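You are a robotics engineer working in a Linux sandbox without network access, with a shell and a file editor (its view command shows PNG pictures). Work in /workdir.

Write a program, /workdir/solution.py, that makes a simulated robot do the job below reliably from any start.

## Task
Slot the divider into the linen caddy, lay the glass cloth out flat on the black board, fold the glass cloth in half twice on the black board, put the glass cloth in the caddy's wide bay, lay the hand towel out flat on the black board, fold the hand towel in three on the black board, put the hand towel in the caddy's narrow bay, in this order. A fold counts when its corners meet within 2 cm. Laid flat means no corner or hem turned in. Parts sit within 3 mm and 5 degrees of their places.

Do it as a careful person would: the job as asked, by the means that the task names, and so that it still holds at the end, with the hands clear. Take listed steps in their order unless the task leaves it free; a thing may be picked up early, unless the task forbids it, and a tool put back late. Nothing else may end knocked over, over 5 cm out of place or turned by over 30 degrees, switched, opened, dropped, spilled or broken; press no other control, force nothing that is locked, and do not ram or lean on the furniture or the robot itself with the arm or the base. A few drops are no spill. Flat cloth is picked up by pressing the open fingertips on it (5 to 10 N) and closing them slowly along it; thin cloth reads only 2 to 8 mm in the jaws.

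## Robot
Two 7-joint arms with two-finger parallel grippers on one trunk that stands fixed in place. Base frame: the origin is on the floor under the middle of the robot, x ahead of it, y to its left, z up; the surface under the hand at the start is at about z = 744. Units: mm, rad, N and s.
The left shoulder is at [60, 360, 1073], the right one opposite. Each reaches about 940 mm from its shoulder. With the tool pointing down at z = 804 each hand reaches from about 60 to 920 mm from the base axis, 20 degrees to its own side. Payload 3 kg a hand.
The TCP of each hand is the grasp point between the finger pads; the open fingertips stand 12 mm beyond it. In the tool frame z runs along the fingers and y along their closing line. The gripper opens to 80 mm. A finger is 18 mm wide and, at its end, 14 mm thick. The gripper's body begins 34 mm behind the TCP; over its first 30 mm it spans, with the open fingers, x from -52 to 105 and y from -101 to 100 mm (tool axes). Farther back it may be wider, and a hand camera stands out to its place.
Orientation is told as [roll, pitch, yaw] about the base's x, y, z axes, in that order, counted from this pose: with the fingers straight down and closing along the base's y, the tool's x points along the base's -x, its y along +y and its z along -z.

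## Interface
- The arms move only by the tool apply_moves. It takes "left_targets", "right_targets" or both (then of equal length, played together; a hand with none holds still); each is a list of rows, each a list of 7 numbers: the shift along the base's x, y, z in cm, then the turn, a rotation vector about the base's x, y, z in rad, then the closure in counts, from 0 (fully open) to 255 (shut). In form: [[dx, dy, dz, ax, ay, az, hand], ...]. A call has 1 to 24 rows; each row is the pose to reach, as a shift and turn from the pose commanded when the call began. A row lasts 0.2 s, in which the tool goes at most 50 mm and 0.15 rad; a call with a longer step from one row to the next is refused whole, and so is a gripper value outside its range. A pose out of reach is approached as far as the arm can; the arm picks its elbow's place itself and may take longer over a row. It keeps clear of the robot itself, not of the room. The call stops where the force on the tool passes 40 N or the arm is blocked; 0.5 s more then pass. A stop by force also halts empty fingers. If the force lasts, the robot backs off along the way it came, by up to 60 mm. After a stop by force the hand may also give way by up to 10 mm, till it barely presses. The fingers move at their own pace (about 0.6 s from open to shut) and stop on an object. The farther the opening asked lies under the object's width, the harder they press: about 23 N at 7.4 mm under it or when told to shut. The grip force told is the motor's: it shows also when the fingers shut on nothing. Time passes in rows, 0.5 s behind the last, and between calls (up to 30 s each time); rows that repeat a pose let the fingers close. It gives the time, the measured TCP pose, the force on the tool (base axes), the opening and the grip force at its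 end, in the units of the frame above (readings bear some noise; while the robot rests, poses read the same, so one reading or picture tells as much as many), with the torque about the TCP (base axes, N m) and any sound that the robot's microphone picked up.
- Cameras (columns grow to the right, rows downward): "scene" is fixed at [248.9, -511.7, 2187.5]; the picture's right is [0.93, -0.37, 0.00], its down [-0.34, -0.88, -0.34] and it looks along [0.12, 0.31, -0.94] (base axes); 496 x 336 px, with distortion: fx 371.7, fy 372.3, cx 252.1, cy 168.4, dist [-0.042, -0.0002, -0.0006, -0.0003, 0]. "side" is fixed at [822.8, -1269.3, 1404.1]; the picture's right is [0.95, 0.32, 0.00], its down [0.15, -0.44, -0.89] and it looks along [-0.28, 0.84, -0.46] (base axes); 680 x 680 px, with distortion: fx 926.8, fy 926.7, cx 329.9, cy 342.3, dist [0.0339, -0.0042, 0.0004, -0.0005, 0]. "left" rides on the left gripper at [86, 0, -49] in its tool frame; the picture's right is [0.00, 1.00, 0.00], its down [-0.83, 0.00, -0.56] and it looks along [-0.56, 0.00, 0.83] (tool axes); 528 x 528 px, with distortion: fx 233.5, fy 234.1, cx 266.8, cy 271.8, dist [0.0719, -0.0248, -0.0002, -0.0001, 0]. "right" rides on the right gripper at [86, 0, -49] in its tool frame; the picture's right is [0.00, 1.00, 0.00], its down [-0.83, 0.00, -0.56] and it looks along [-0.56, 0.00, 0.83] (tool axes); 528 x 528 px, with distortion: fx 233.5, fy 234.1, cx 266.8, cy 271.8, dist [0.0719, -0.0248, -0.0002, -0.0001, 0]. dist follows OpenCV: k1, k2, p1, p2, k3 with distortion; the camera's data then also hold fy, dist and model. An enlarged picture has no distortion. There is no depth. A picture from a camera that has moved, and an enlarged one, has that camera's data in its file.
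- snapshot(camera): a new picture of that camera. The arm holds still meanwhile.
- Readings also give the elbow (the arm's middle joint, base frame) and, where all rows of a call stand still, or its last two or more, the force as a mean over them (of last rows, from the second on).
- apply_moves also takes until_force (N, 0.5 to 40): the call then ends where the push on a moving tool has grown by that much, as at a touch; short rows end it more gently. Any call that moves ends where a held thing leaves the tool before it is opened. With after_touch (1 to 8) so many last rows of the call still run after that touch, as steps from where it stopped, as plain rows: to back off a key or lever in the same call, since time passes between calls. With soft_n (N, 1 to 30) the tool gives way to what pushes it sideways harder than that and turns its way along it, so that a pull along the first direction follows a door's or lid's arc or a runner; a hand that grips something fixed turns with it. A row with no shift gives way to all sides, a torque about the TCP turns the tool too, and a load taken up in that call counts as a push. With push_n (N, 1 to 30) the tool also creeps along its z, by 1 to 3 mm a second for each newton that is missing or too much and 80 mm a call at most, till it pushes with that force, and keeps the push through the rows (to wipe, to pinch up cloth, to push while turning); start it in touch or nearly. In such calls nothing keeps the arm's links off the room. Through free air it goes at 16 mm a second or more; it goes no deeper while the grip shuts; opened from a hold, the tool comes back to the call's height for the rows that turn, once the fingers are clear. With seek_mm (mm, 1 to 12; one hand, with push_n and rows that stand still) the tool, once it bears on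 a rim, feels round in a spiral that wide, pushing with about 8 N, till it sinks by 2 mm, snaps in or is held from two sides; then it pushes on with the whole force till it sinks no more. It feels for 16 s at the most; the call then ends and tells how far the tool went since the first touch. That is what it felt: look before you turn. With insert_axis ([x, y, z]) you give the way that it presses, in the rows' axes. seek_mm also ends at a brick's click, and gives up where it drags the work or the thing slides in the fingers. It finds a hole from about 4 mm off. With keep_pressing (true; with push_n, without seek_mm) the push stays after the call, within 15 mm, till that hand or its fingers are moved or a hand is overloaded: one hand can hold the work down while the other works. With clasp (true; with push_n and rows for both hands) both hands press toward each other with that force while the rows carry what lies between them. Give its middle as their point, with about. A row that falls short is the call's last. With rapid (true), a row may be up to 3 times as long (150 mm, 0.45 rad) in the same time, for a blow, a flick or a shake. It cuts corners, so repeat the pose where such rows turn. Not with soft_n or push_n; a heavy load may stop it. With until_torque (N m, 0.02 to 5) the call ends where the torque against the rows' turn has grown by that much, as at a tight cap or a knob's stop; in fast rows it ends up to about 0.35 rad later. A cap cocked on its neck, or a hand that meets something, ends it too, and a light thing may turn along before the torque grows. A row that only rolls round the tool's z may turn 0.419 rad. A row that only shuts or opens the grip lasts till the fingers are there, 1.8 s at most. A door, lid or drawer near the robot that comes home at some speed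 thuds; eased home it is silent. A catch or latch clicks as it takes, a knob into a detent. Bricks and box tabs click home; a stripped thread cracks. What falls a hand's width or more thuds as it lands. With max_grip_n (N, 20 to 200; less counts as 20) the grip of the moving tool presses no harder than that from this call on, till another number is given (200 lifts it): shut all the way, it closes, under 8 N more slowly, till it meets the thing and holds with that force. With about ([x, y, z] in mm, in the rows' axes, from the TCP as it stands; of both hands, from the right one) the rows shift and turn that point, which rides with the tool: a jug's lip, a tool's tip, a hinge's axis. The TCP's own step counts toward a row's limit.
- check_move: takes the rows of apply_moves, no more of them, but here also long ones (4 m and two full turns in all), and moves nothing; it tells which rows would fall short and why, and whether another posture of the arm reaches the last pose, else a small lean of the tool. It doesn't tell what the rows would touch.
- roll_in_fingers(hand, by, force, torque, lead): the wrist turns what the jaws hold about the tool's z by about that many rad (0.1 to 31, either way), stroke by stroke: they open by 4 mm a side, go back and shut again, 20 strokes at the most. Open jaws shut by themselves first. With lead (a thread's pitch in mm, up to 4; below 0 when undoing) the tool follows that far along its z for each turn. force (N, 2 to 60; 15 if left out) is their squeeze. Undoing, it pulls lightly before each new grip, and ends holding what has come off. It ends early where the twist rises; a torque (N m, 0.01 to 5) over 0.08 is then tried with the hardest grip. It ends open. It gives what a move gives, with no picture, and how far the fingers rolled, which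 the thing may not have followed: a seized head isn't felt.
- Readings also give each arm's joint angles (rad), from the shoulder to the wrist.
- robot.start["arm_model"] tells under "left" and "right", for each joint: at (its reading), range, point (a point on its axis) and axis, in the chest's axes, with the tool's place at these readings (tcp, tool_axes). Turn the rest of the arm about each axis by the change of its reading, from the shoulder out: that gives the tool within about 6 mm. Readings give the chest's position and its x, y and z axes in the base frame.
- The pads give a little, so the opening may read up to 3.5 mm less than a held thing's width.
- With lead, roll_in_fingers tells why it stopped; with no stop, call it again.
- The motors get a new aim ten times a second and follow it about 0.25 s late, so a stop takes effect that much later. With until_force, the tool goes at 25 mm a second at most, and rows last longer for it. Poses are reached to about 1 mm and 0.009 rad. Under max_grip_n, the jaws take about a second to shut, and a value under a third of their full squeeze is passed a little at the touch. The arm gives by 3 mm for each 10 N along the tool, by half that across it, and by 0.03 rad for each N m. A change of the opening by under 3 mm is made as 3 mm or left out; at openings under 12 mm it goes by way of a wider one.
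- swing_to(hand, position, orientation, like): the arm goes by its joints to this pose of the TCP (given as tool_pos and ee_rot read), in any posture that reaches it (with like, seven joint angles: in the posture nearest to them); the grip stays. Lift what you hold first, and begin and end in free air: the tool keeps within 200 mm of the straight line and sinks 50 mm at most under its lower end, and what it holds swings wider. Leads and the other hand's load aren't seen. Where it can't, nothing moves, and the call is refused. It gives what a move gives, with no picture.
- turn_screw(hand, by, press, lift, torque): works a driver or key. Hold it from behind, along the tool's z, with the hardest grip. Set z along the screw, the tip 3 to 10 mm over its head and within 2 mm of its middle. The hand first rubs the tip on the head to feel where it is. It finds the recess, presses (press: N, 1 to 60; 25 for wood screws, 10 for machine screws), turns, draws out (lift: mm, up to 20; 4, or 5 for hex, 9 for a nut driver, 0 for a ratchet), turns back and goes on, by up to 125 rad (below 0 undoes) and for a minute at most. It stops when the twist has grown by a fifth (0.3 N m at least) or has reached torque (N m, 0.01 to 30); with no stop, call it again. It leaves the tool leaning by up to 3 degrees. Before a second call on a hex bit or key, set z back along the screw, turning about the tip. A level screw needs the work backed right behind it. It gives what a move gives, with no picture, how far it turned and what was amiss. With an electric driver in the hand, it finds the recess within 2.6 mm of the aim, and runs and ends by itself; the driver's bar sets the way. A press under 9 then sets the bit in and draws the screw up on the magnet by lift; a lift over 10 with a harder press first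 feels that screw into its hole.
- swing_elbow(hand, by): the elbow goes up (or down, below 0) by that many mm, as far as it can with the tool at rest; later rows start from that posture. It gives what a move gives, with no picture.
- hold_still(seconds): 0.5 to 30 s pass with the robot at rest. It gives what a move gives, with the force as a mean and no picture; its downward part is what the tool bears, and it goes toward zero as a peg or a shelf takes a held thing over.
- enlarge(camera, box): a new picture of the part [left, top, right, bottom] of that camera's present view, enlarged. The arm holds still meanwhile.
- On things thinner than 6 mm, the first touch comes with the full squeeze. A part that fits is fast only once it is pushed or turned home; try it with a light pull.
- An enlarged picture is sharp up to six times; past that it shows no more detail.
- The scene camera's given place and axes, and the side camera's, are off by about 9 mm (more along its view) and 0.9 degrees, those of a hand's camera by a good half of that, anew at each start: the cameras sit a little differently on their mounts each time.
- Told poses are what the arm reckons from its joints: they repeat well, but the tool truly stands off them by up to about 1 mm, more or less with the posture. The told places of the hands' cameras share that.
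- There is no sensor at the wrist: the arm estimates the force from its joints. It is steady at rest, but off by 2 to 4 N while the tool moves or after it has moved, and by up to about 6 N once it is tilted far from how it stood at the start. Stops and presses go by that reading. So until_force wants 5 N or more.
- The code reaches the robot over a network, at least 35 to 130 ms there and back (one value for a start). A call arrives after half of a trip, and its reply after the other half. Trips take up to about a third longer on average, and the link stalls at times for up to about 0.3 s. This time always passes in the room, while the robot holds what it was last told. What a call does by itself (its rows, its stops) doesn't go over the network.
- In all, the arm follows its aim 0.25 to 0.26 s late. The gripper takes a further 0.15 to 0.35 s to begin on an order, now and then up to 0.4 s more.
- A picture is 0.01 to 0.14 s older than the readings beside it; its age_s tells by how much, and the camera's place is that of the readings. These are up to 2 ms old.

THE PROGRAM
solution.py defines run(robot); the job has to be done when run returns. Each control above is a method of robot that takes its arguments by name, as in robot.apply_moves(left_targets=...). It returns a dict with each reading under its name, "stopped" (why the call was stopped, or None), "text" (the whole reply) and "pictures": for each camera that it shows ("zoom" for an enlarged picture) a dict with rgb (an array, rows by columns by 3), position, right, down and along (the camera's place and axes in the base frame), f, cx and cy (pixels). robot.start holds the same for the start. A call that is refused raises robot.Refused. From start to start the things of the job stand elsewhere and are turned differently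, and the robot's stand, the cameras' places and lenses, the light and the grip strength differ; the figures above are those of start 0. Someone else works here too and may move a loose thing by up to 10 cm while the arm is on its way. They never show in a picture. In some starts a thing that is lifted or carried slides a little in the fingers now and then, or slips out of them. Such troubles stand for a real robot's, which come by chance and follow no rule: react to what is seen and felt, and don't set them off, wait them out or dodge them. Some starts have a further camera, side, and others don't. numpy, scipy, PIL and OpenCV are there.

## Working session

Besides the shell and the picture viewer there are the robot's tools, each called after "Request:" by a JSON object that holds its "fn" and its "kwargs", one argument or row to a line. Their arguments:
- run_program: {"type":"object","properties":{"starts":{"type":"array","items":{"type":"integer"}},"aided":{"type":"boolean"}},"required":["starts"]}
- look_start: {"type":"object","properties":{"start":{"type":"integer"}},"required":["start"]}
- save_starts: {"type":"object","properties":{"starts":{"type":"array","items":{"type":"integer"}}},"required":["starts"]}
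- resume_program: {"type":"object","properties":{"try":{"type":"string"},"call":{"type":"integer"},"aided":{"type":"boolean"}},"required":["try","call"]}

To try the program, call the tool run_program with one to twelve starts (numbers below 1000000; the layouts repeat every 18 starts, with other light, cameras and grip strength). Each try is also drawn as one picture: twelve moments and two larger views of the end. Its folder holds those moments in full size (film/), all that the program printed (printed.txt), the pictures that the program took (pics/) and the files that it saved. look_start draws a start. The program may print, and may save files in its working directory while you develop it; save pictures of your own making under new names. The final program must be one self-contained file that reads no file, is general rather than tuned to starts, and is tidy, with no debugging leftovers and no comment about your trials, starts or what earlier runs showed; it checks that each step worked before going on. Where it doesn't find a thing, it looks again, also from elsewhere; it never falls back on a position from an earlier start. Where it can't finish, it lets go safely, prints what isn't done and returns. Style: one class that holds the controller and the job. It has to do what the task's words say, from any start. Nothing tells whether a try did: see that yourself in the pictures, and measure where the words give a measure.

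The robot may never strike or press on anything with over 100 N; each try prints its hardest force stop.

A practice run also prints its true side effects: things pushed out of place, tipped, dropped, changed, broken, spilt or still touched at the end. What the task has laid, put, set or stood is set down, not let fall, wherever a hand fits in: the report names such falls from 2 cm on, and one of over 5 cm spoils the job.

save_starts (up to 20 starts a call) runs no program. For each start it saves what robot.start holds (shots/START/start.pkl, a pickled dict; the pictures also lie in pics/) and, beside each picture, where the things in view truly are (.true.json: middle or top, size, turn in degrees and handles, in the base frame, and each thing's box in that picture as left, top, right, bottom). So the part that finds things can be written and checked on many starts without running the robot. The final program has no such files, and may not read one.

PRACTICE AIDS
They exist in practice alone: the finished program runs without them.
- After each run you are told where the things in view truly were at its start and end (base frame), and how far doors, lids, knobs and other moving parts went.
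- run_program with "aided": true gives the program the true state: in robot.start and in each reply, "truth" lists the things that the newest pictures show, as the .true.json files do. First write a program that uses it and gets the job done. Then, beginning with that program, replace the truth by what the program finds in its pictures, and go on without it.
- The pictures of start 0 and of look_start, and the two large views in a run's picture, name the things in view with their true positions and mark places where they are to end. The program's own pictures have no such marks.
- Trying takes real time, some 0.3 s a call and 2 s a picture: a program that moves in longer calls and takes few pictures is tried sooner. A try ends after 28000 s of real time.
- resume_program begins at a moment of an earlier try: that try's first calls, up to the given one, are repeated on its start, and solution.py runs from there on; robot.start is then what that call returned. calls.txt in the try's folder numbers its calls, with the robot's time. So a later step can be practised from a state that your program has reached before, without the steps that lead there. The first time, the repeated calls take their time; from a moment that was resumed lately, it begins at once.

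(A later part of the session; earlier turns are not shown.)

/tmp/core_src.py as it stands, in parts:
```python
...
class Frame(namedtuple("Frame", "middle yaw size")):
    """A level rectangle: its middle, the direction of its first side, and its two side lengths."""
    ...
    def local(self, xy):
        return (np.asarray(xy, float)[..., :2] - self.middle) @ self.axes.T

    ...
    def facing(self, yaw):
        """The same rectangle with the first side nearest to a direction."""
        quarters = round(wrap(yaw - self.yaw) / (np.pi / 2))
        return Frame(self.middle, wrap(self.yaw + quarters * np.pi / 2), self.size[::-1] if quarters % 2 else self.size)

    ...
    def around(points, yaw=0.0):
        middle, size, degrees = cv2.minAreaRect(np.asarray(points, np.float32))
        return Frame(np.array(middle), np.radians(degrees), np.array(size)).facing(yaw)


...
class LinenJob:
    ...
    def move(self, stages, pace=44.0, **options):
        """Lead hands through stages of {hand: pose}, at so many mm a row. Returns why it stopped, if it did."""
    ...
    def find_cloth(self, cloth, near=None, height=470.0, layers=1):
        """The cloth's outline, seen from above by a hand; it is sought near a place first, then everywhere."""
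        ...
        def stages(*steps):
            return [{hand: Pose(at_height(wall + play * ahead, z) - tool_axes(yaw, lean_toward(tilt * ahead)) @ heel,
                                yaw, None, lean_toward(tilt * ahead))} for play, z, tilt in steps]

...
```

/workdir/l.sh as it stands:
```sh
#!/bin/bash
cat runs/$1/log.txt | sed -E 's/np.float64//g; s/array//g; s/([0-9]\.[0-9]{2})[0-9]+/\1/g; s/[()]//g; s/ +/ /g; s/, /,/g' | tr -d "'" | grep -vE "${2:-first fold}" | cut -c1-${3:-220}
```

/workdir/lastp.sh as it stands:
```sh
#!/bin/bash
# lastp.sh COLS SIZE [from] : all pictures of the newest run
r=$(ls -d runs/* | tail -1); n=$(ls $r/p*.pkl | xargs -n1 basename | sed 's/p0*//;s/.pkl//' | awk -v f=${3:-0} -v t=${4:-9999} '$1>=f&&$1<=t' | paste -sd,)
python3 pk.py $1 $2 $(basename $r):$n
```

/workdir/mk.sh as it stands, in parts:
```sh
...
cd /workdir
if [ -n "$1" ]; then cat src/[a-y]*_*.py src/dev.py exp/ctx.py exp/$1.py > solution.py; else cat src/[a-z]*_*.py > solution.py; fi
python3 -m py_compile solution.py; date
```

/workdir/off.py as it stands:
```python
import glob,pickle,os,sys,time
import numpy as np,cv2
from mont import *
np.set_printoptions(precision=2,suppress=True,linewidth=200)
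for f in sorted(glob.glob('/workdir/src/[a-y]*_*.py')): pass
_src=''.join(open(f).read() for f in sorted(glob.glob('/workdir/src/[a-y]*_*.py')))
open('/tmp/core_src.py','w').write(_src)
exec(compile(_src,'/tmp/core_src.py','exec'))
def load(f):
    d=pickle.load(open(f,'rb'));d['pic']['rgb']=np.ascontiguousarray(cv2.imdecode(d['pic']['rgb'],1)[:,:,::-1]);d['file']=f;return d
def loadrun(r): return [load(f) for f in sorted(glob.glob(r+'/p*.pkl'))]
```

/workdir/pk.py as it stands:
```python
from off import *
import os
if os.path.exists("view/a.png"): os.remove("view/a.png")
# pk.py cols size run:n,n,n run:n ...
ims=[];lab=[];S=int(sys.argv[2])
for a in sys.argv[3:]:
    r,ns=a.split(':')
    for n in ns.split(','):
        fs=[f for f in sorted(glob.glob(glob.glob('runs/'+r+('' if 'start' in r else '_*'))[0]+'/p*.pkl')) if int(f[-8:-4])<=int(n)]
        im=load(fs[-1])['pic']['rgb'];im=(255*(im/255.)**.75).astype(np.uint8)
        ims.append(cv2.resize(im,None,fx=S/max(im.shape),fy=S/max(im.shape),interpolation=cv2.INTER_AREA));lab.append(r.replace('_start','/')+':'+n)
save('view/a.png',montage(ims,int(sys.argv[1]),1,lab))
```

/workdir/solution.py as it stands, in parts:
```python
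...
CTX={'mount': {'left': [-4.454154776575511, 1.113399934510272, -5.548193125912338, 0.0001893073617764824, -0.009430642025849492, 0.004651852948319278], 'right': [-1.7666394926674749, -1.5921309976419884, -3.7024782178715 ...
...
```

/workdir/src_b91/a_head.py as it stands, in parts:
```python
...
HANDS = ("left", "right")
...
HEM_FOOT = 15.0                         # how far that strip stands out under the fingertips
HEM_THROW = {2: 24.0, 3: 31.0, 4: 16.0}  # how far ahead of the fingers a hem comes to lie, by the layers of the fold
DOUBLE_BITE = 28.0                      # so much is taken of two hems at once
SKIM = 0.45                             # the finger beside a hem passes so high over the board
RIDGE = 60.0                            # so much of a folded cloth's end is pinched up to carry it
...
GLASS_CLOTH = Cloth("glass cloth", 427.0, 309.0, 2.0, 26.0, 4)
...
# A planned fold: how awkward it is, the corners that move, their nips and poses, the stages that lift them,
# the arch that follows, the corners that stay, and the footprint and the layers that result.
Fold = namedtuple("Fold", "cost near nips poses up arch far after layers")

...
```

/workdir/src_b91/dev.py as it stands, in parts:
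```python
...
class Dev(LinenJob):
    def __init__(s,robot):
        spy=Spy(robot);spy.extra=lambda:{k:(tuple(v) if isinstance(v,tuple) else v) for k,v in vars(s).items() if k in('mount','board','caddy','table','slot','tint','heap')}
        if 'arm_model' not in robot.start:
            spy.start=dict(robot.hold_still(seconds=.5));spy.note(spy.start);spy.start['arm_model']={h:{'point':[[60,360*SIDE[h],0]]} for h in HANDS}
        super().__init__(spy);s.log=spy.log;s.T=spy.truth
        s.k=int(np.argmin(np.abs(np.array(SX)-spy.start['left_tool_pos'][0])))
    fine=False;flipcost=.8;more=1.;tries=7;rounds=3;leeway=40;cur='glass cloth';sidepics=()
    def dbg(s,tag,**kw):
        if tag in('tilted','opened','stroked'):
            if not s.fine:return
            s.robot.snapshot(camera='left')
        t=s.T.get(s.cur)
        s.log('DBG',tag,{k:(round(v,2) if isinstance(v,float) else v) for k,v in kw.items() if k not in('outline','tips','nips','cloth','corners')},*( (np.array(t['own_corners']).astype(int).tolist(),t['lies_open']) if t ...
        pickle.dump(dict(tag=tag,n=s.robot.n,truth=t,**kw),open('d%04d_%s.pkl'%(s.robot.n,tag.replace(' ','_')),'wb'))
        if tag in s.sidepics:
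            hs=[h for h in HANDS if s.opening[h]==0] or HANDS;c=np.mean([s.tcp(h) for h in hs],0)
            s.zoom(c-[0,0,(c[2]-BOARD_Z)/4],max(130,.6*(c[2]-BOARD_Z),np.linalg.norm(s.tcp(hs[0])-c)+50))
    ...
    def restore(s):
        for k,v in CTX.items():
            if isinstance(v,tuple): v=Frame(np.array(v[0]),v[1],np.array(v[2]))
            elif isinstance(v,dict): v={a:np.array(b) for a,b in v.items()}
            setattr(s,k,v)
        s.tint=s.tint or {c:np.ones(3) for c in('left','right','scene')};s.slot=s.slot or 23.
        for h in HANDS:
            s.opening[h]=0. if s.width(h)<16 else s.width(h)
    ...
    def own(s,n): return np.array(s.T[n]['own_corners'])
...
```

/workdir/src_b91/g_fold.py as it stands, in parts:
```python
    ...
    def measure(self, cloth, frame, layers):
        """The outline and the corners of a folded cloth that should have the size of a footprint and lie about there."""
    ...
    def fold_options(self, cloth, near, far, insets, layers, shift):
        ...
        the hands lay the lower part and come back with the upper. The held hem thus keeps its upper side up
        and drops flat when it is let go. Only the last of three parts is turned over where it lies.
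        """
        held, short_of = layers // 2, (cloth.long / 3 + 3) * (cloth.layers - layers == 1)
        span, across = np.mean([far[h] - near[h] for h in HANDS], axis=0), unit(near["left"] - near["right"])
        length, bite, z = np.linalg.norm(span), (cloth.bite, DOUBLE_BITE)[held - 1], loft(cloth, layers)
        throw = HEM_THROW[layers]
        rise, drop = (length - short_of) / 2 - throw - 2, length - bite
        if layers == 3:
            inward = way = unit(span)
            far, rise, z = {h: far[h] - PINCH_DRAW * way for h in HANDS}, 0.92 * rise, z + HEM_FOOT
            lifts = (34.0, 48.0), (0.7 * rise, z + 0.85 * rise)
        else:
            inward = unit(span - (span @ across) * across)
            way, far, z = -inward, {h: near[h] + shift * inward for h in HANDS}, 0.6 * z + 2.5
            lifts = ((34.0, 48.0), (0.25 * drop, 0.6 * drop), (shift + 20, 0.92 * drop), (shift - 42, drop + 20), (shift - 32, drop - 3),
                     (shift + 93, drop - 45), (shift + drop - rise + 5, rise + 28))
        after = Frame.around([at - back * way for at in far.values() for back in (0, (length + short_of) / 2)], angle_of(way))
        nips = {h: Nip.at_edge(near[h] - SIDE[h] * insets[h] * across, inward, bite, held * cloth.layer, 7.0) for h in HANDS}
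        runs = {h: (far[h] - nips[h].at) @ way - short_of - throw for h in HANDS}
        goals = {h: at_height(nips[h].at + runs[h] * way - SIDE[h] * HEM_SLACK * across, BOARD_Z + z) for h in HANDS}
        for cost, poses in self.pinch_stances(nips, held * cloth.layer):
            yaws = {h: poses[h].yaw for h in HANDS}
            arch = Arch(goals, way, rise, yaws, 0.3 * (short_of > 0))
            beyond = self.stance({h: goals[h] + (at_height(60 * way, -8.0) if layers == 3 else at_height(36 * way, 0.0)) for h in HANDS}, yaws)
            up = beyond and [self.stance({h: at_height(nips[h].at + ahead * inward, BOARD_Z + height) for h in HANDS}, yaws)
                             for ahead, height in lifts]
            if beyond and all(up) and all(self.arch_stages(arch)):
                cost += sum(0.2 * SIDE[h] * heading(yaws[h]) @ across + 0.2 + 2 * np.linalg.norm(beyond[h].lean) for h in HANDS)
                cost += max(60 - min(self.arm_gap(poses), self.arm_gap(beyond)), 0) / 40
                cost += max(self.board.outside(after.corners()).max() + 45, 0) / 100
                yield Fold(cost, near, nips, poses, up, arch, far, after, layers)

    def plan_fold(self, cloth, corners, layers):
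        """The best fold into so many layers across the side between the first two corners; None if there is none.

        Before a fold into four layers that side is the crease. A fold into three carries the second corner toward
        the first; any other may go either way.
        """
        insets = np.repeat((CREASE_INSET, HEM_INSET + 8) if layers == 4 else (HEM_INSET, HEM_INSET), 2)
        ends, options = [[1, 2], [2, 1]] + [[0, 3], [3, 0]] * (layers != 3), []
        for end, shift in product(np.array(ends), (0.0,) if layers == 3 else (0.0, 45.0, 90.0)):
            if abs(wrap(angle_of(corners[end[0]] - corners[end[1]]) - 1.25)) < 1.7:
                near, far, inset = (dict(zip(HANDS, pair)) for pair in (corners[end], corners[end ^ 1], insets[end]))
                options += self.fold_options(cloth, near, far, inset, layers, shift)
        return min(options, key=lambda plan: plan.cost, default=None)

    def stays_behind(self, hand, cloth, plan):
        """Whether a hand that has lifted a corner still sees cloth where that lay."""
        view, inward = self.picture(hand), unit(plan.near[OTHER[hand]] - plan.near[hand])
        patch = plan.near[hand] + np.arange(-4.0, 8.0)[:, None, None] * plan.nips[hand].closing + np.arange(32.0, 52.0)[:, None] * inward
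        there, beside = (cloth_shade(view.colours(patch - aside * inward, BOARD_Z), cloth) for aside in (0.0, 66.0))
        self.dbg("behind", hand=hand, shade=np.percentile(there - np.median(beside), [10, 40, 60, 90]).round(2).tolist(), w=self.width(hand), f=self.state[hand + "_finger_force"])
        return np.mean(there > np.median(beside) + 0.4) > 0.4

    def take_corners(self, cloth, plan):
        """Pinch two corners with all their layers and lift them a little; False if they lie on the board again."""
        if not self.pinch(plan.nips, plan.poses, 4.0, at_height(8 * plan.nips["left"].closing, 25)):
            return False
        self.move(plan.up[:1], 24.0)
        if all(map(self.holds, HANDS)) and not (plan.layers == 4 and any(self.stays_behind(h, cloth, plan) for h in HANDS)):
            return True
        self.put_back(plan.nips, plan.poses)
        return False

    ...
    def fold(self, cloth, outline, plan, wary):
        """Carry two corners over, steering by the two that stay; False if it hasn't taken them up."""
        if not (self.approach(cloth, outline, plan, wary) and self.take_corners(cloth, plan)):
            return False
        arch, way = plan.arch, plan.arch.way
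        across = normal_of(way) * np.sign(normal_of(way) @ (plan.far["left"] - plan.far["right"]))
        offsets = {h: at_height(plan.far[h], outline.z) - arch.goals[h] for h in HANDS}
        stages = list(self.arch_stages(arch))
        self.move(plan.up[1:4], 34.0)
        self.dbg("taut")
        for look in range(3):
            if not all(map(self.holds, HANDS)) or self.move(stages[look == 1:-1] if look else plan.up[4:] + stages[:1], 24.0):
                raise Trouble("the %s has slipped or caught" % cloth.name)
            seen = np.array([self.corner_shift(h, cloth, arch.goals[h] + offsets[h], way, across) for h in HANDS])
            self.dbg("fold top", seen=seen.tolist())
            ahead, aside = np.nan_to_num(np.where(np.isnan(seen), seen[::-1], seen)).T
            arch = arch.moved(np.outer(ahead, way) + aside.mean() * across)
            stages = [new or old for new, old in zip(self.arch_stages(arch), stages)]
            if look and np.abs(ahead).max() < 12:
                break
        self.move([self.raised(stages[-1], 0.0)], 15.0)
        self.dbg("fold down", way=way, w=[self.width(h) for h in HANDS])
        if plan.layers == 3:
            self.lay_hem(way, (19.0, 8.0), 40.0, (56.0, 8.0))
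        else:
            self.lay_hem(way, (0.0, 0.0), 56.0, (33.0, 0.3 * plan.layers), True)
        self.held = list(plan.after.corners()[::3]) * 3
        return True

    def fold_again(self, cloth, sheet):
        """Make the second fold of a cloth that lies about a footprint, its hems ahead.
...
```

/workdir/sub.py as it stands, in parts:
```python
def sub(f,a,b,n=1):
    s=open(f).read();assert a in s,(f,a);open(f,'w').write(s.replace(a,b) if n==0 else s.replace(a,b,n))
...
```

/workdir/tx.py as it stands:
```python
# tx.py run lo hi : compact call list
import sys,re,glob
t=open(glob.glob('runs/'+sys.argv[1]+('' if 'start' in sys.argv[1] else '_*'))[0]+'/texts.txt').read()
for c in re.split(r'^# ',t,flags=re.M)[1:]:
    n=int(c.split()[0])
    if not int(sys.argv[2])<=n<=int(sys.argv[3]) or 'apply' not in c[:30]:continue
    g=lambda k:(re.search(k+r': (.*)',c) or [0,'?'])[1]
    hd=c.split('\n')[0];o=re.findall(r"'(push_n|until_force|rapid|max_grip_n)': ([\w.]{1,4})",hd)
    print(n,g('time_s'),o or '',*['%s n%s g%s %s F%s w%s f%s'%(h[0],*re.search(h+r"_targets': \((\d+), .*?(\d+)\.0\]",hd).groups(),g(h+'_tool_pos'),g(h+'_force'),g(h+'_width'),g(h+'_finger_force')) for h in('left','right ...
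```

```bash
cd /workdir; python3 - <<'E'
import pickle,glob
d=pickle.load(open(sorted(glob.glob('runs/091_start69/p*.pkl'))[-1],'rb'));print({k:{a:b for a,b in v.items() if a in('top','middle','centre')} for k,v in d['truth'].items()}); print(d['truth'].get('black board'))
E
cat > /tmp/p.py <<'E'
from sub import *
f='src/g_fold.py'
sub(f,'''            lifts = ((34.0, 48.0), (0.25 * drop, 0.6 * drop), (shift + 20, 0.92 * drop), (shift - 42, drop + 20), (shift - 32, drop - 3),
                     (shift + 93, drop - 45), (shift + drop - rise + 5, rise + 28))''',
'''            lifts = ((34.0, 48.0), (0.25 * drop, 0.6 * drop), (0.3 * drop, length + 30), (shift - RUN_UP, length + 30),
                     (shift - RUN_UP + 25, length - 2), (shift + 93, drop - 35), (shift + drop - rise + 5, rise + 28))''')
sub(f,"(0.0, 45.0, 90.0)):","(0.0, 45.0, 90.0, 135.0, 180.0)):")
sub(f,"yield Fold(cost, near, nips, poses, up, arch, far, after, layers)","yield Fold(cost, near, nips, poses, up, arch, far, after, layers, [min(HANDS, key=insets.get)] * (held - 1))")
sub(f,"not (plan.layers == 4 and any(self.stays_behind(h, cloth, plan) for h in HANDS)):","max(map(self.width, HANDS)) < WAD and not any(self.stays_behind(h, cloth, plan) for h in plan.loose):")
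sub(f,"self.move(stages[look == 1:-1] if look else plan.up[4:] + stages[:1], 24.0):","(self.move(stages[look == 1:-1], 24.0) if look else self.move(plan.up[4:] + stages[:1], self.drag_pace)):")
f='src/a_head.py'
sub(f,'''# the arch that follows, the corners that stay, and the footprint and the layers that result.
Fold = namedtuple("Fold", "cost near nips poses up arch far after layers")''','''# the arch that follows, the corners that stay, the footprint and the layers that result, and the hands
# that have to take two loose corners at once.
Fold = namedtuple("Fold", "cost near nips poses up arch far after layers loose")''')
sub(f,"SKIM = 0.45 ",'''RUN_UP = 130.0                          # a hanging cloth starts so far behind the place of its free end
WAD = 7.0                               # a hem that holds the fingers farther apart is crumpled
SKIM = 0.45 ''')
f='src/dev.py'
sub(f,"        for k,v in CTX.items():","        s.robot.snapshot(camera='scene');b=[v for k,v in s.T.items() if 'board' in k][0];b=np.array((b.get('top') or b.get('middle') or b.get('centre'))[:2])\n        for k,v in min(CTXS,key=lambda c:np.linalg.norm(b-c['board'][0])).items():")
sub(f,"fine=False;","fine=False;drag_pace=44.;")
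E
PYTHONPATH=. python3 /tmp/p.py
cat > exp/e33.py <<'E'
VAR=44
class Exp(Dev):
    sidepics=("taut","fold down");tries=1;rounds=1;leeway=80;fine=False;drag_pace=VAR
    def shove(s,c,f,l,t,p,bar=np.inf): return super().shove(c,f,l,t,p,bar-2)
    def main(s):
        s.restore();c=GLASS_CLOTH;s.cur=c.name
        o=s.find_cloth(c,s.board.middle,380.,2);P=Frame.around(o.points);P=P.facing(P.yaw+np.pi/2*np.argmin(P.size))
        if P.local(s.own(c.name).mean(0))[0]<0:P=P.facing(P.yaw+np.pi)
        fc=s.find_cloth;s.find_cloth=lambda *a:(setattr(s,'find_cloth',fc),o)[1]
        p=s.fold_again(c,P._replace(size=np.array([215.,312.])))
        s.measure(c,p.facing(p.yaw+np.pi/2),c.layers)
E
./v.sh e33 44
```

```text
{'divider': {'centre': [531.0, -631.0, 772.0]}, 'glass cloth': {'centre': [491.0, -744.0, 752.0]}, 'black board': {'top': [625.0, -222.0, 744.0]}, "caddy's wide bay": {'top': [531.0, -735.0, 746.0]}, 'hand towel': {'centre': [510.0, -551.0, 755.0]}, "caddy's narrow bay": {'top': [531.0, -550.0, 746.0]}, 'linen caddy': {'centre': [531.0, -654.0, 767.0]}}
{'name': 'black board', 'top': [625.0, -222.0, 744.0], 'size': [436.0, 516.0], 'yaw': -90.0}
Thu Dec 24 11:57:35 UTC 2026
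```

Request:
{"fn": "resume_program", "kwargs": {
  "try": "091_start69",
  "call": 185,
  "aided": true
}}

```text
start 69: the program ran to its end; ended at 361 s after 34 calls; force stops 0; side effects: none; picture: runs/092_start69/film.png
truly, at the start (base frame, mm): divider middle [805.0, -633.0, 766.0], turned -20.0 degrees; glass cloth middle [531.0, 175.0, 768.0], its own corners [[546.0, 149.0, 741.0], [544.0, 69.0, 761.0], [598.0, 175.0, 741.0], [450.0, 274.0, 741.0]], 14% lying open; black board top [625.0, -222.0, 744.0], turned -90.0 degrees; caddy's wide bay top [530.0, -736.0, 746.0], turned -90.0 degrees; hand towel middle [808.0, 131.0, 761.0], its own corners [[830.0, 114.0, 743.0], [801.0, 19.0, 768.0], [858.0, 46.0, 752.0], [887.0, 229.0, 749.0]], 30% lying open; caddy's narrow bay top [530.0, -551.0, 746.0], turned -90.0 degrees; linen caddy middle [530.0, -655.0, 767.0], turned -90.0 degrees
truly, at the end (base frame, mm): divider middle [531.0, -631.0, 772.0], turned -90.0 degrees; glass cloth middle [594.0, -231.0, 749.0], its own corners [[470.0, -252.0, 755.0], [509.0, -269.0, 745.0], [465.0, -249.0, 749.0], [482.0, -252.0, 747.0]], 27% lying open; black board top [625.0, -222.0, 744.0], turned -90.0 degrees; caddy's wide bay top [531.0, -735.0, 746.0], turned -90.0 degrees; hand towel middle [634.0, 186.0, 755.0], its own corners [[529.0, 128.0, 747.0], [541.0, 156.0, 753.0], [674.0, 96.0, 746.0], [567.0, 229.0, 743.0]], 31% lying open; caddy's narrow bay top [531.0, -550.0, 746.0], turned -90.0 degrees
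```

```bash
cd /workdir; ./l.sh "$(ls runs | tail -1)" 'felt|lifted'; ./lastp.sh 4 400
```

```text
[4 326|5] DBG measured {layers: 2,size: [215.,312.],errors: [ 2.3,2.1,-2.8,10.3],blunt: 7.48,strays: 5.16} [[409,-202,755],[637,-396,757],[641,-397,745],[404,-193,745]] 0.51
[4 326|5] second fold 0.77
[7 330|11] DBG pair {shown: 1.0,count: 996} [[409,-202,755],[637,-396,757],[641,-397,745],[404,-193,745]] 0.51
[11 336|33] pinched [left,True,2.53,1.9,24.0,8.1,right,True,4.34,5.8,24.0,6.9]
[14 338|45] DBG behind {hand: right,shade: [-0.25,-0.18,-0.15,-0.11],w: 2.6,f: 23.9} [[436,-224,806],[639,-385,757],[642,-386,745],[442,-215,787]] 0.46
[15 342|63] DBG taut {} [[380,-176,1106],[366,-157,797],[344,-158,790],[386,-167,1086]] 0.08
[20 346|89] DBG fold top {seen: [[-8.0,-7.0],[1.0,-3.0]]} [[585,-349,888],[512,-273,745],[467,-254,750],[591,-341,868]] 0.31
[23 348|107] DBG fold top {seen: [[-2.0,2.0],[1.0,1.0]]} [[487,-272,783],[511,-272,745],[467,-253,750],[493,-264,764]] 0.27
[24 350|115] DBG fold down {way: [-0.8,0.6],w: [1.9,2.6]} [[480,-264,769],[510,-269,745],[466,-250,751],[486,-255,750]] 0.27
[34 361|162] DBG measured {layers: 4,size: [159.1,217.3],errors: [-9.4,4.5,-2.9,-6.7],blunt: 5.04,strays: 18.26} [[470,-252,755],[509,-269,745],[465,-249,749],[482,-252,747]] 0.27
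[34 361|162] END
```

View /workdir/view/a.png

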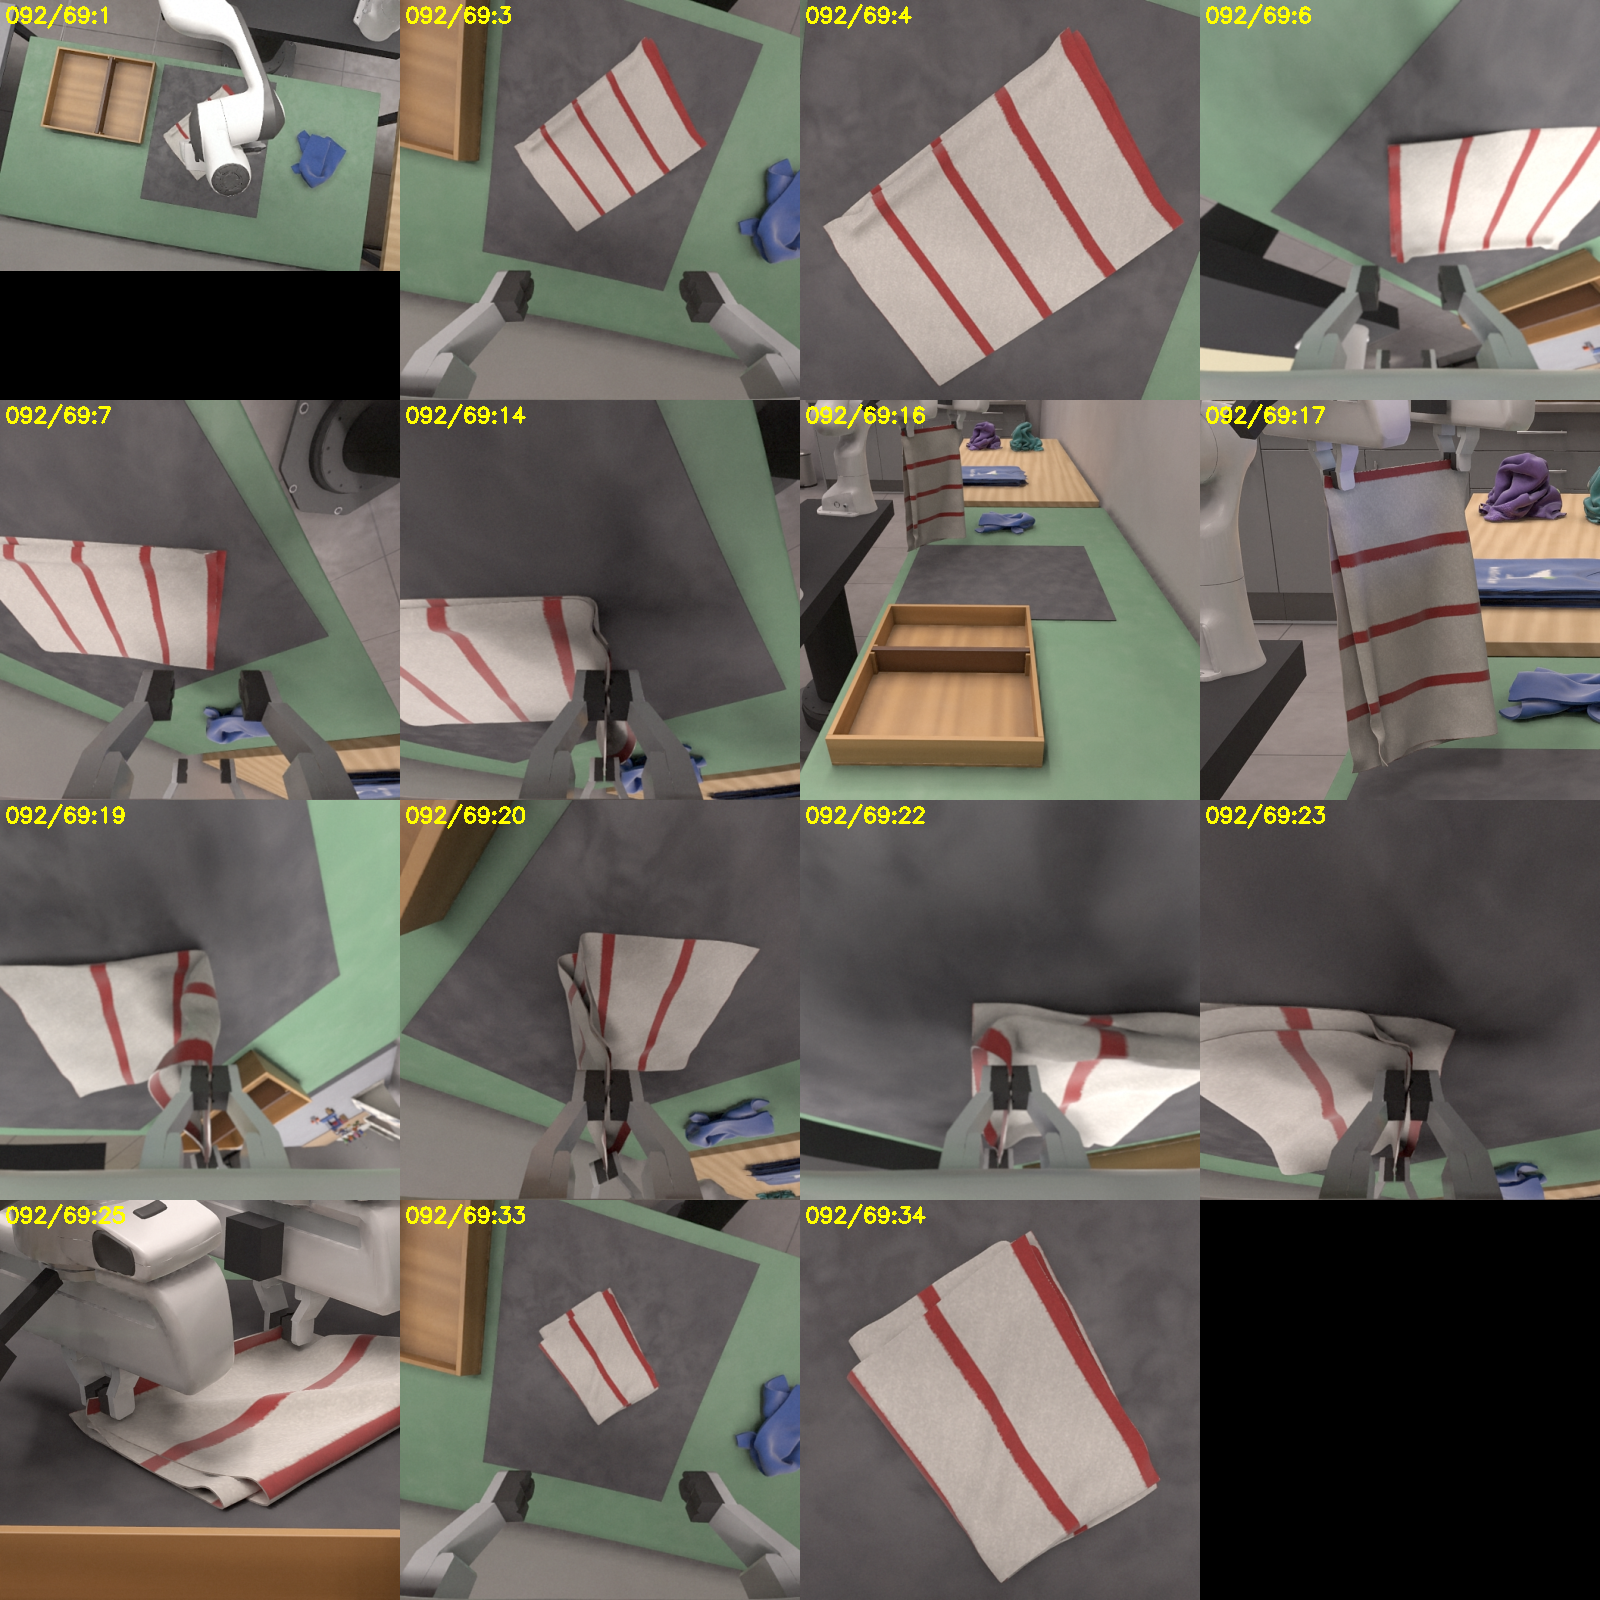

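```bash
cd /workdir; cp -r src src_b92; cat > /tmp/p.py <<'E'
from sub import *
f='src/g_fold.py'
sub(f,"        if layers == 3:\n            inward = way","        if layers > 2:\n            inward = way")
sub(f,"-8.0) if layers == 3 else","-8.0) if layers > 2 else")
sub(f,"(0.0,) if layers == 3 else","(0.0,) if layers > 2 else")
sub(f,"if plan.layers == 3:\n            self.lay_hem","if plan.layers > 2:\n            self.lay_hem")
sub(f,"self.move(plan.up[4:] + stages[:1], self.drag_pace)","self.move(plan.up[4:] + stages[:1], 24.0 if plan.layers > 2 else 44.0)")
f='src/a_head.py'
sub(f,"4: 16.0}","4: 28.0}")
E
PYTHONPATH=. python3 /tmp/p.py; sed -i 's/sidepics=("taut","fold down")/sidepics=("fold down","tilted","opened","stroked")/; s/fine=False/fine=True/' exp/e33.py; sed -i "s/            s.robot.snapshot(camera='left')/            s.robot.enlarge(camera='right',box=[264-130,375-130,264+130,375+130])/" src/dev.py; ./v.sh e33 44
```

```text
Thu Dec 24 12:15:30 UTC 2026
```

Request:
{"fn": "resume_program", "kwargs": {
  "try": "091_start69",
  "call": 185,
  "aided": true
}}

```text
start 69: the program ran to its end; ended at 369 s after 47 calls; force stops 0; side effects: none; picture: runs/093_start69/film.png
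truly, at the start (base frame, mm): divider middle [805.0, -633.0, 766.0], turned -20.0 degrees; glass cloth middle [531.0, 175.0, 768.0], its own corners [[546.0, 149.0, 741.0], [544.0, 69.0, 761.0], [598.0, 175.0, 741.0], [450.0, 274.0, 741.0]], 14% lying open; black board top [625.0, -222.0, 744.0], turned -90.0 degrees; caddy's wide bay top [530.0, -736.0, 746.0], turned -90.0 degrees; hand towel middle [808.0, 131.0, 761.0], its own corners [[830.0, 114.0, 743.0], [801.0, 19.0, 768.0], [858.0, 46.0, 752.0], [887.0, 229.0, 749.0]], 30% lying open; caddy's narrow bay top [530.0, -551.0, 746.0], turned -90.0 degrees; linen caddy middle [530.0, -655.0, 767.0], turned -90.0 degrees
truly, at the end (base frame, mm): divider middle [531.0, -631.0, 772.0], turned -90.0 degrees; glass cloth middle [671.0, -154.0, 749.0], its own corners [[756.0, -264.0, 749.0], [698.0, -268.0, 753.0], [698.0, -265.0, 745.0], [701.0, -254.0, 775.0]], 28% lying open; black board top [625.0, -222.0, 744.0], turned -90.0 degrees; caddy's wide bay top [531.0, -735.0, 746.0], turned -90.0 degrees; hand towel middle [634.0, 186.0, 755.0], its own corners [[529.0, 128.0, 747.0], [541.0, 156.0, 753.0], [674.0, 96.0, 746.0], [567.0, 229.0, 743.0]], 31% lying open; caddy's narrow bay top [531.0, -550.0, 746.0], turned -90.0 degrees
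```

```bash
cd /workdir; ./l.sh "$(ls runs | tail -1)" 'felt|lifted'; ./lastp.sh 4 400 8
```

```text
[4 326|7] DBG measured {layers: 2,size: [215.,312.],errors: [ 2.2,1.8,-3.1,10. ],blunt: 7.36,strays: 5.3} [[409,-202,755],[637,-396,757],[641,-397,745],[404,-193,745]] 0.51
[4 326|7] second fold None
[8 334|36] slid [ 594.9 -163.2 746.3] [-0.3 -2.4 7.3]
[14 338|50] DBG measured {layers: 2,size: [215.,312.],errors: [ 2.7,2.3,-3.8,6.4],blunt: 7.45,strays: 5.8} [[408,-245,755],[705,-285,757],[709,-284,745],[399,-241,745]] 0.51
[14 338|50] second fold 1.16
[17 342|58] DBG pair {shown: 1.0,count: 1029} [[408,-245,755],[705,-285,757],[709,-284,745],[399,-241,745]] 0.51
[21 349|85] pinched [left,True,5.14,2.6,24.4,6.7,right,True,5.94,2.6,24.2,11.2]
[24 351|101] DBG behind {hand: right,shade: [0.21,0.25,0.27,0.3],w: 2.6,f: 24.3} [[442,-250,800],[698,-265,757],[702,-265,745],[443,-244,796]] 0.44
[25 352|109] DBG taut {} [[491,-256,880],[696,-265,757],[700,-265,745],[491,-249,876]] 0.37
[28 354|124] DBG fold top {seen: [[-11.0,22.0],[-2.0,16.0]]} [[563,-267,879],[695,-265,757],[699,-265,745],[563,-260,875]] 0.27
[31 357|140] DBG fold top {seen: [[1.0,3.0],[1.0,-4.5]]} [[665,-259,794],[698,-267,754],[699,-265,745],[665,-253,791]] 0.22
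[32 358|145] DBG fold down {way: [ 1. ,-0.1],w: [2.2,2.6]} [[676,-261,780],[698,-268,754],[698,-265,745],[676,-254,776]] 0.22
[36 360|156] DBG tilted {} [[695,-264,772],[697,-271,749],[697,-266,745],[695,-257,768]] 0.22
[39 361|167] DBG opened {} [[688,-259,767],[698,-269,751],[698,-265,745],[684,-255,770]] 0.22
[42 363|177] DBG stroked {} [[737,-260,772],[698,-268,752],[698,-265,745],[722,-254,770]] 0.24
[47 368|196] DBG measured {layers: 4,size: [158. ,217.4],errors: [ 20.7,-23.7,-3.2,6.3],blunt: 2.1,strays: 41.52} [[756,-264,749],[698,-268,753],[698,-265,745],[701,-254,775]] 0.28
[47 368|196] EXC Traceback most recent call last:
 File "solution.py",line 2094,in run
 try: j.main
 ~~~~~~^^
 File "solution.py",line 2115,in main
 s.measurec,p.facingp.yaw+np.pi/2,c.layers
 ~~~~~~~~~^^^^^^^^^^^^^^^^^^^^^^^^^^^^^^^^^^^^
 File "solution.py",line 1715,in measure
 raise Trouble"the %s isnt folded true" % cloth.name
<run_path>.Trouble: the glass cloth isnt folded true

[47 368|196] END
```

View /workdir/view/a.png

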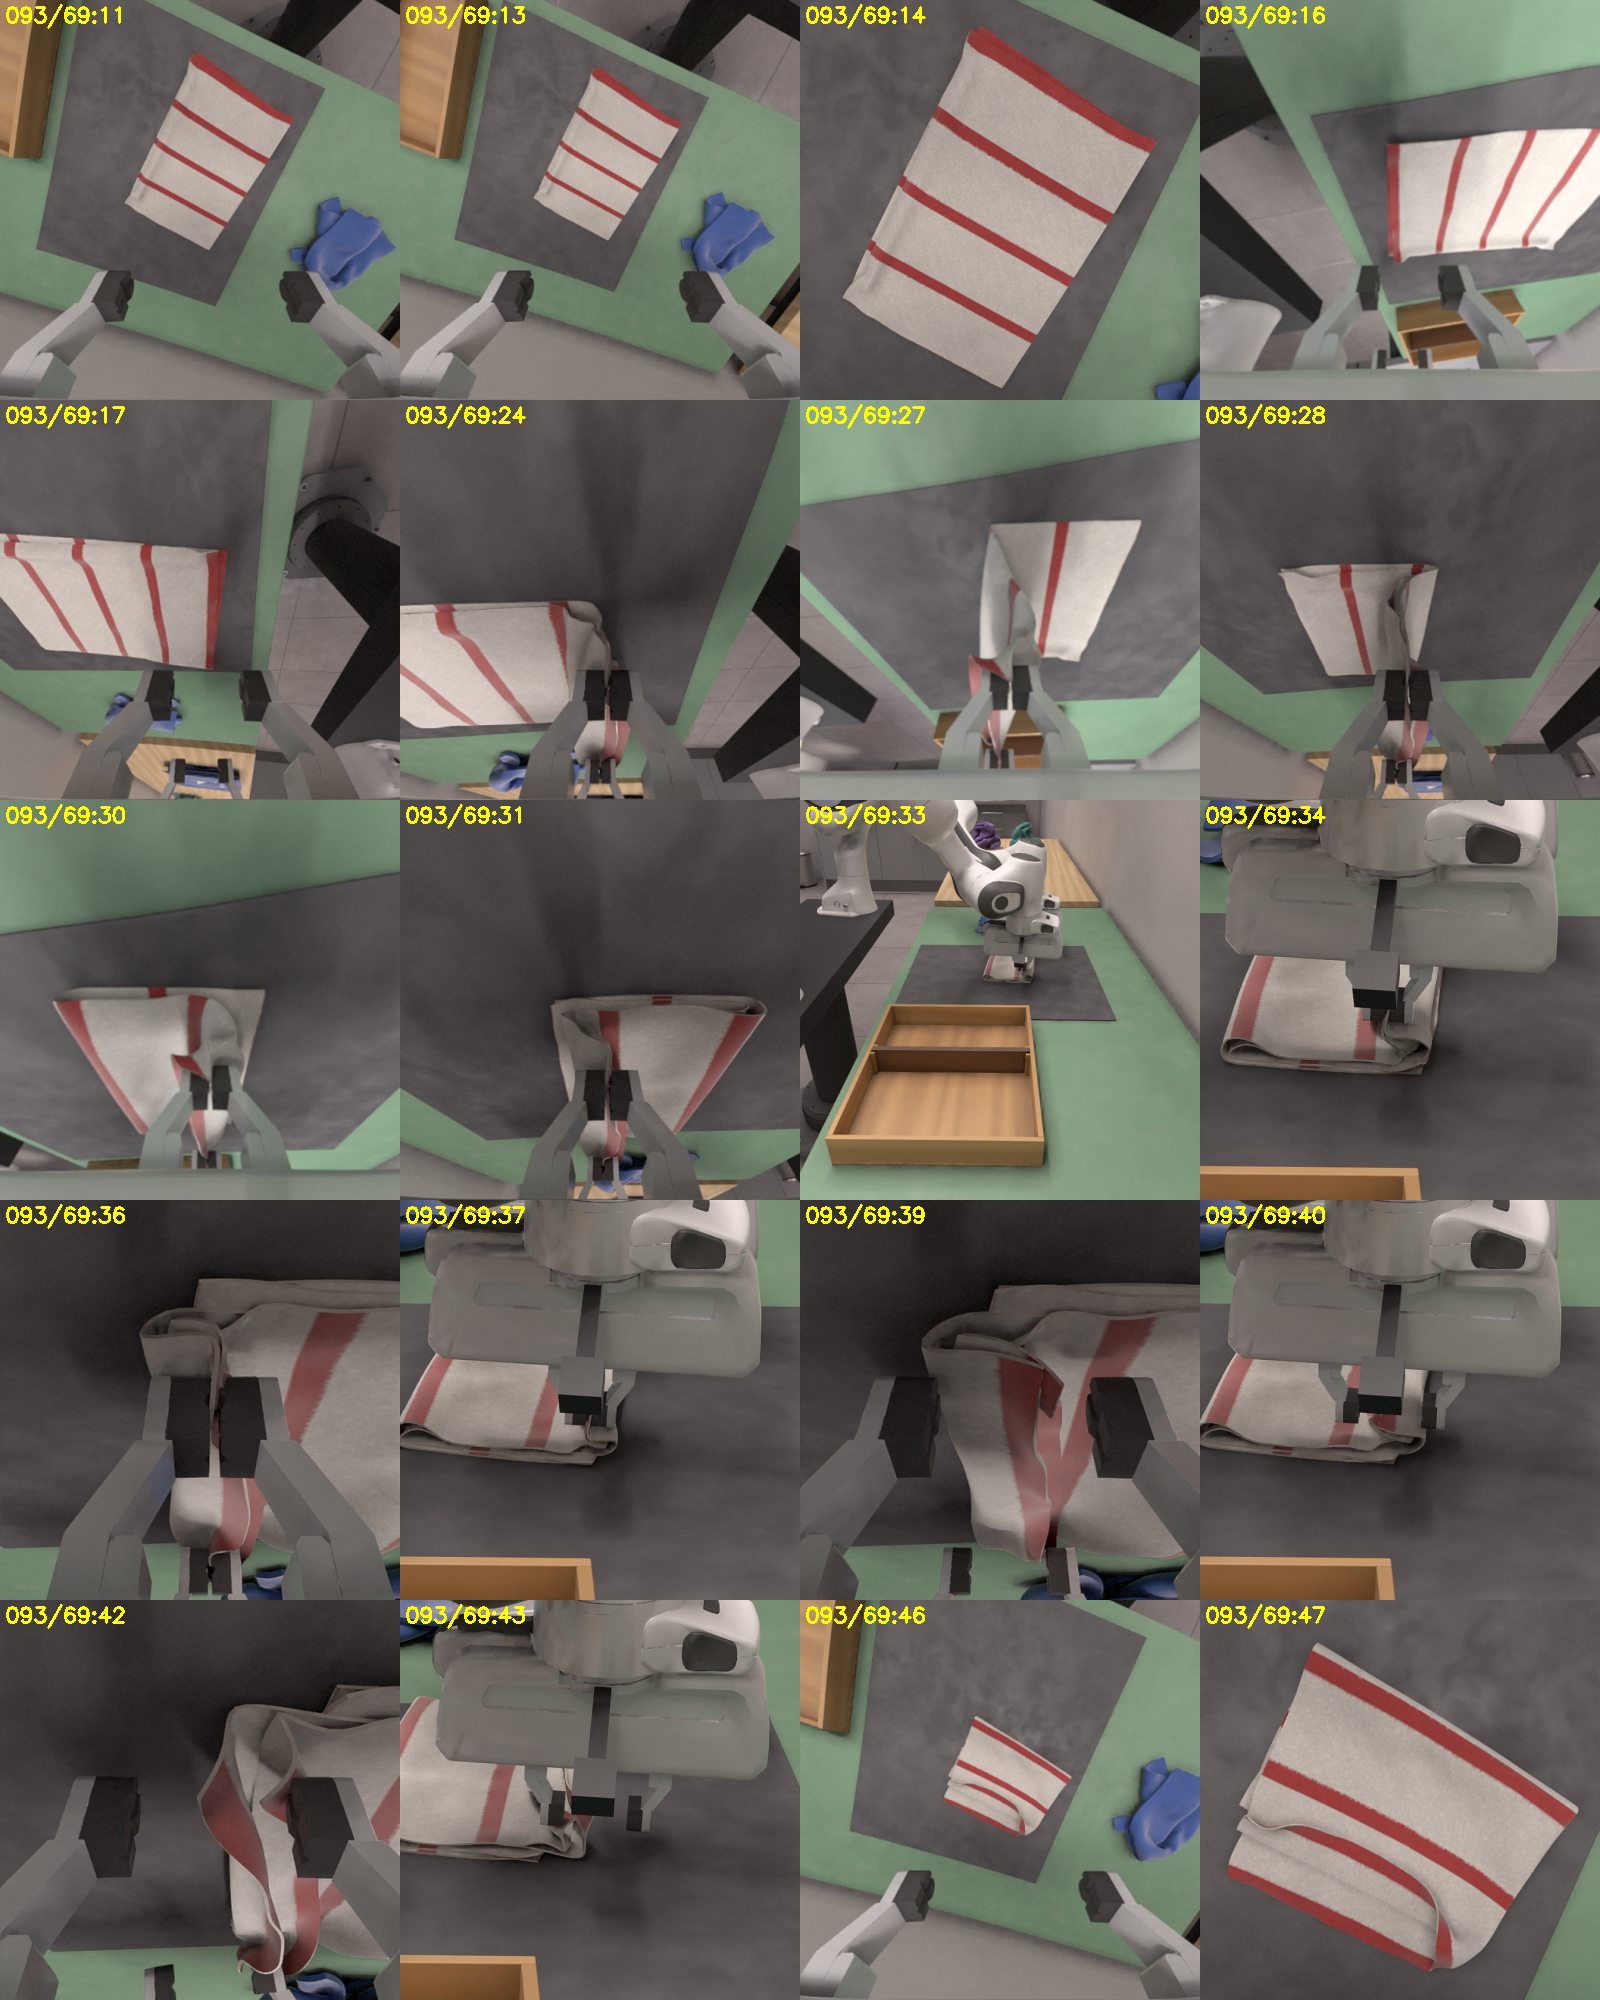

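```bash
cd /workdir; python3 tx.py 093 22 45; python3 pk.py 2 700 093:28,31,34,27
```

```text
22 349.5  l n1 g255 [444.6, -64.9, 782.4] F[-0.7, -3.5, -1.5] w2.2 f23.9 r n1 g255 [419.5, -228.4, 786.4] F[-0.2, 1.9, 0.8] w2.6 f23.3 
23 350.8  l n2 g255 [469.5, -69.4, 806.4] F[-0.8, -2.5, -2.3] w2.2 f23.8 r n2 g255 [444.7, -233.4, 804.7] F[-0.1, 3.1, 0.9] w2.6 f24.3 
25 352.1  l n3 g255 [518.7, -73.9, 883.1] F[-0.4, -3.4, 1.0] w2.2 f24.5 r n3 g255 [493.2, -238.8, 884.9] F[0.7, 2.2, 0.3] w2.6 f24.3 
26 354.3  l n4 g255 [595.4, -86.5, 884.2] F[-1.3, -2.4, -2.0] w2.2 f23.9 r n4 g255 [565.7, -249.3, 883.7] F[0.6, 1.9, 1.3] w2.6 f23.7 
29 356.9  l n7 g255 [689.0, -79.0, 798.9] F[0.4, -1.1, -1.4] w2.2 f23.4 r n7 g255 [667.1, -242.8, 799.1] F[0.5, -0.2, 1.0] w2.6 f23.7 
32 358.2  l n2 g255 [698.6, -81.9, 784.6] F[0.5, -0.8, 0.5] w2.2 f23.8 r n2 g255 [678.1, -243.7, 784.7] F[0.2, -0.6, 3.3] w2.6 f24.2 
35 359.6  l n2 g255 [717.5, -84.9, 777.5] F[-0.3, -1.0, -0.6] w2.2 f24.0 r n2 g255 [696.8, -246.5, 776.6] F[-0.2, 0.8, 3.2] w2.6 f23.7 
38 361.1  l n1 g128 [717.6, -84.5, 777.4] F[0.1, -0.1, 0.0] w40.3 f0.1 r n1 g128 [696.7, -246.5, 776.6] F[-0.1, 0.4, 2.7] w39.4 f0.0 
41 362.9  l n4 g128 [752.4, -88.3, 779.2] F[0.2, 0.0, 0.1] w40.3 f0.0 r n4 g128 [734.5, -250.9, 776.6] F[0.2, -1.0, 1.9] w39.4 f0.0 
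44 365.2  l n3 g128 [752.8, -87.8, 888.0] F[-0.5, 0.9, 0.0] w40.3 f0.0 r n3 g128 [734.5, -250.8, 886.6] F[0.1, 0.6, 0.5] w39.4 f0.1 
45 368.0 [('rapid', 'True')] l n9 g0 [352.2, 633.1, 1079.8] F[-0.1, 1.4, -1.4] w80.0 f0.1 r n9 g0 [695.2, -150.0, 1048.8] F[-1.7, -1.3, -0.1] w79.4 f0.1 
```

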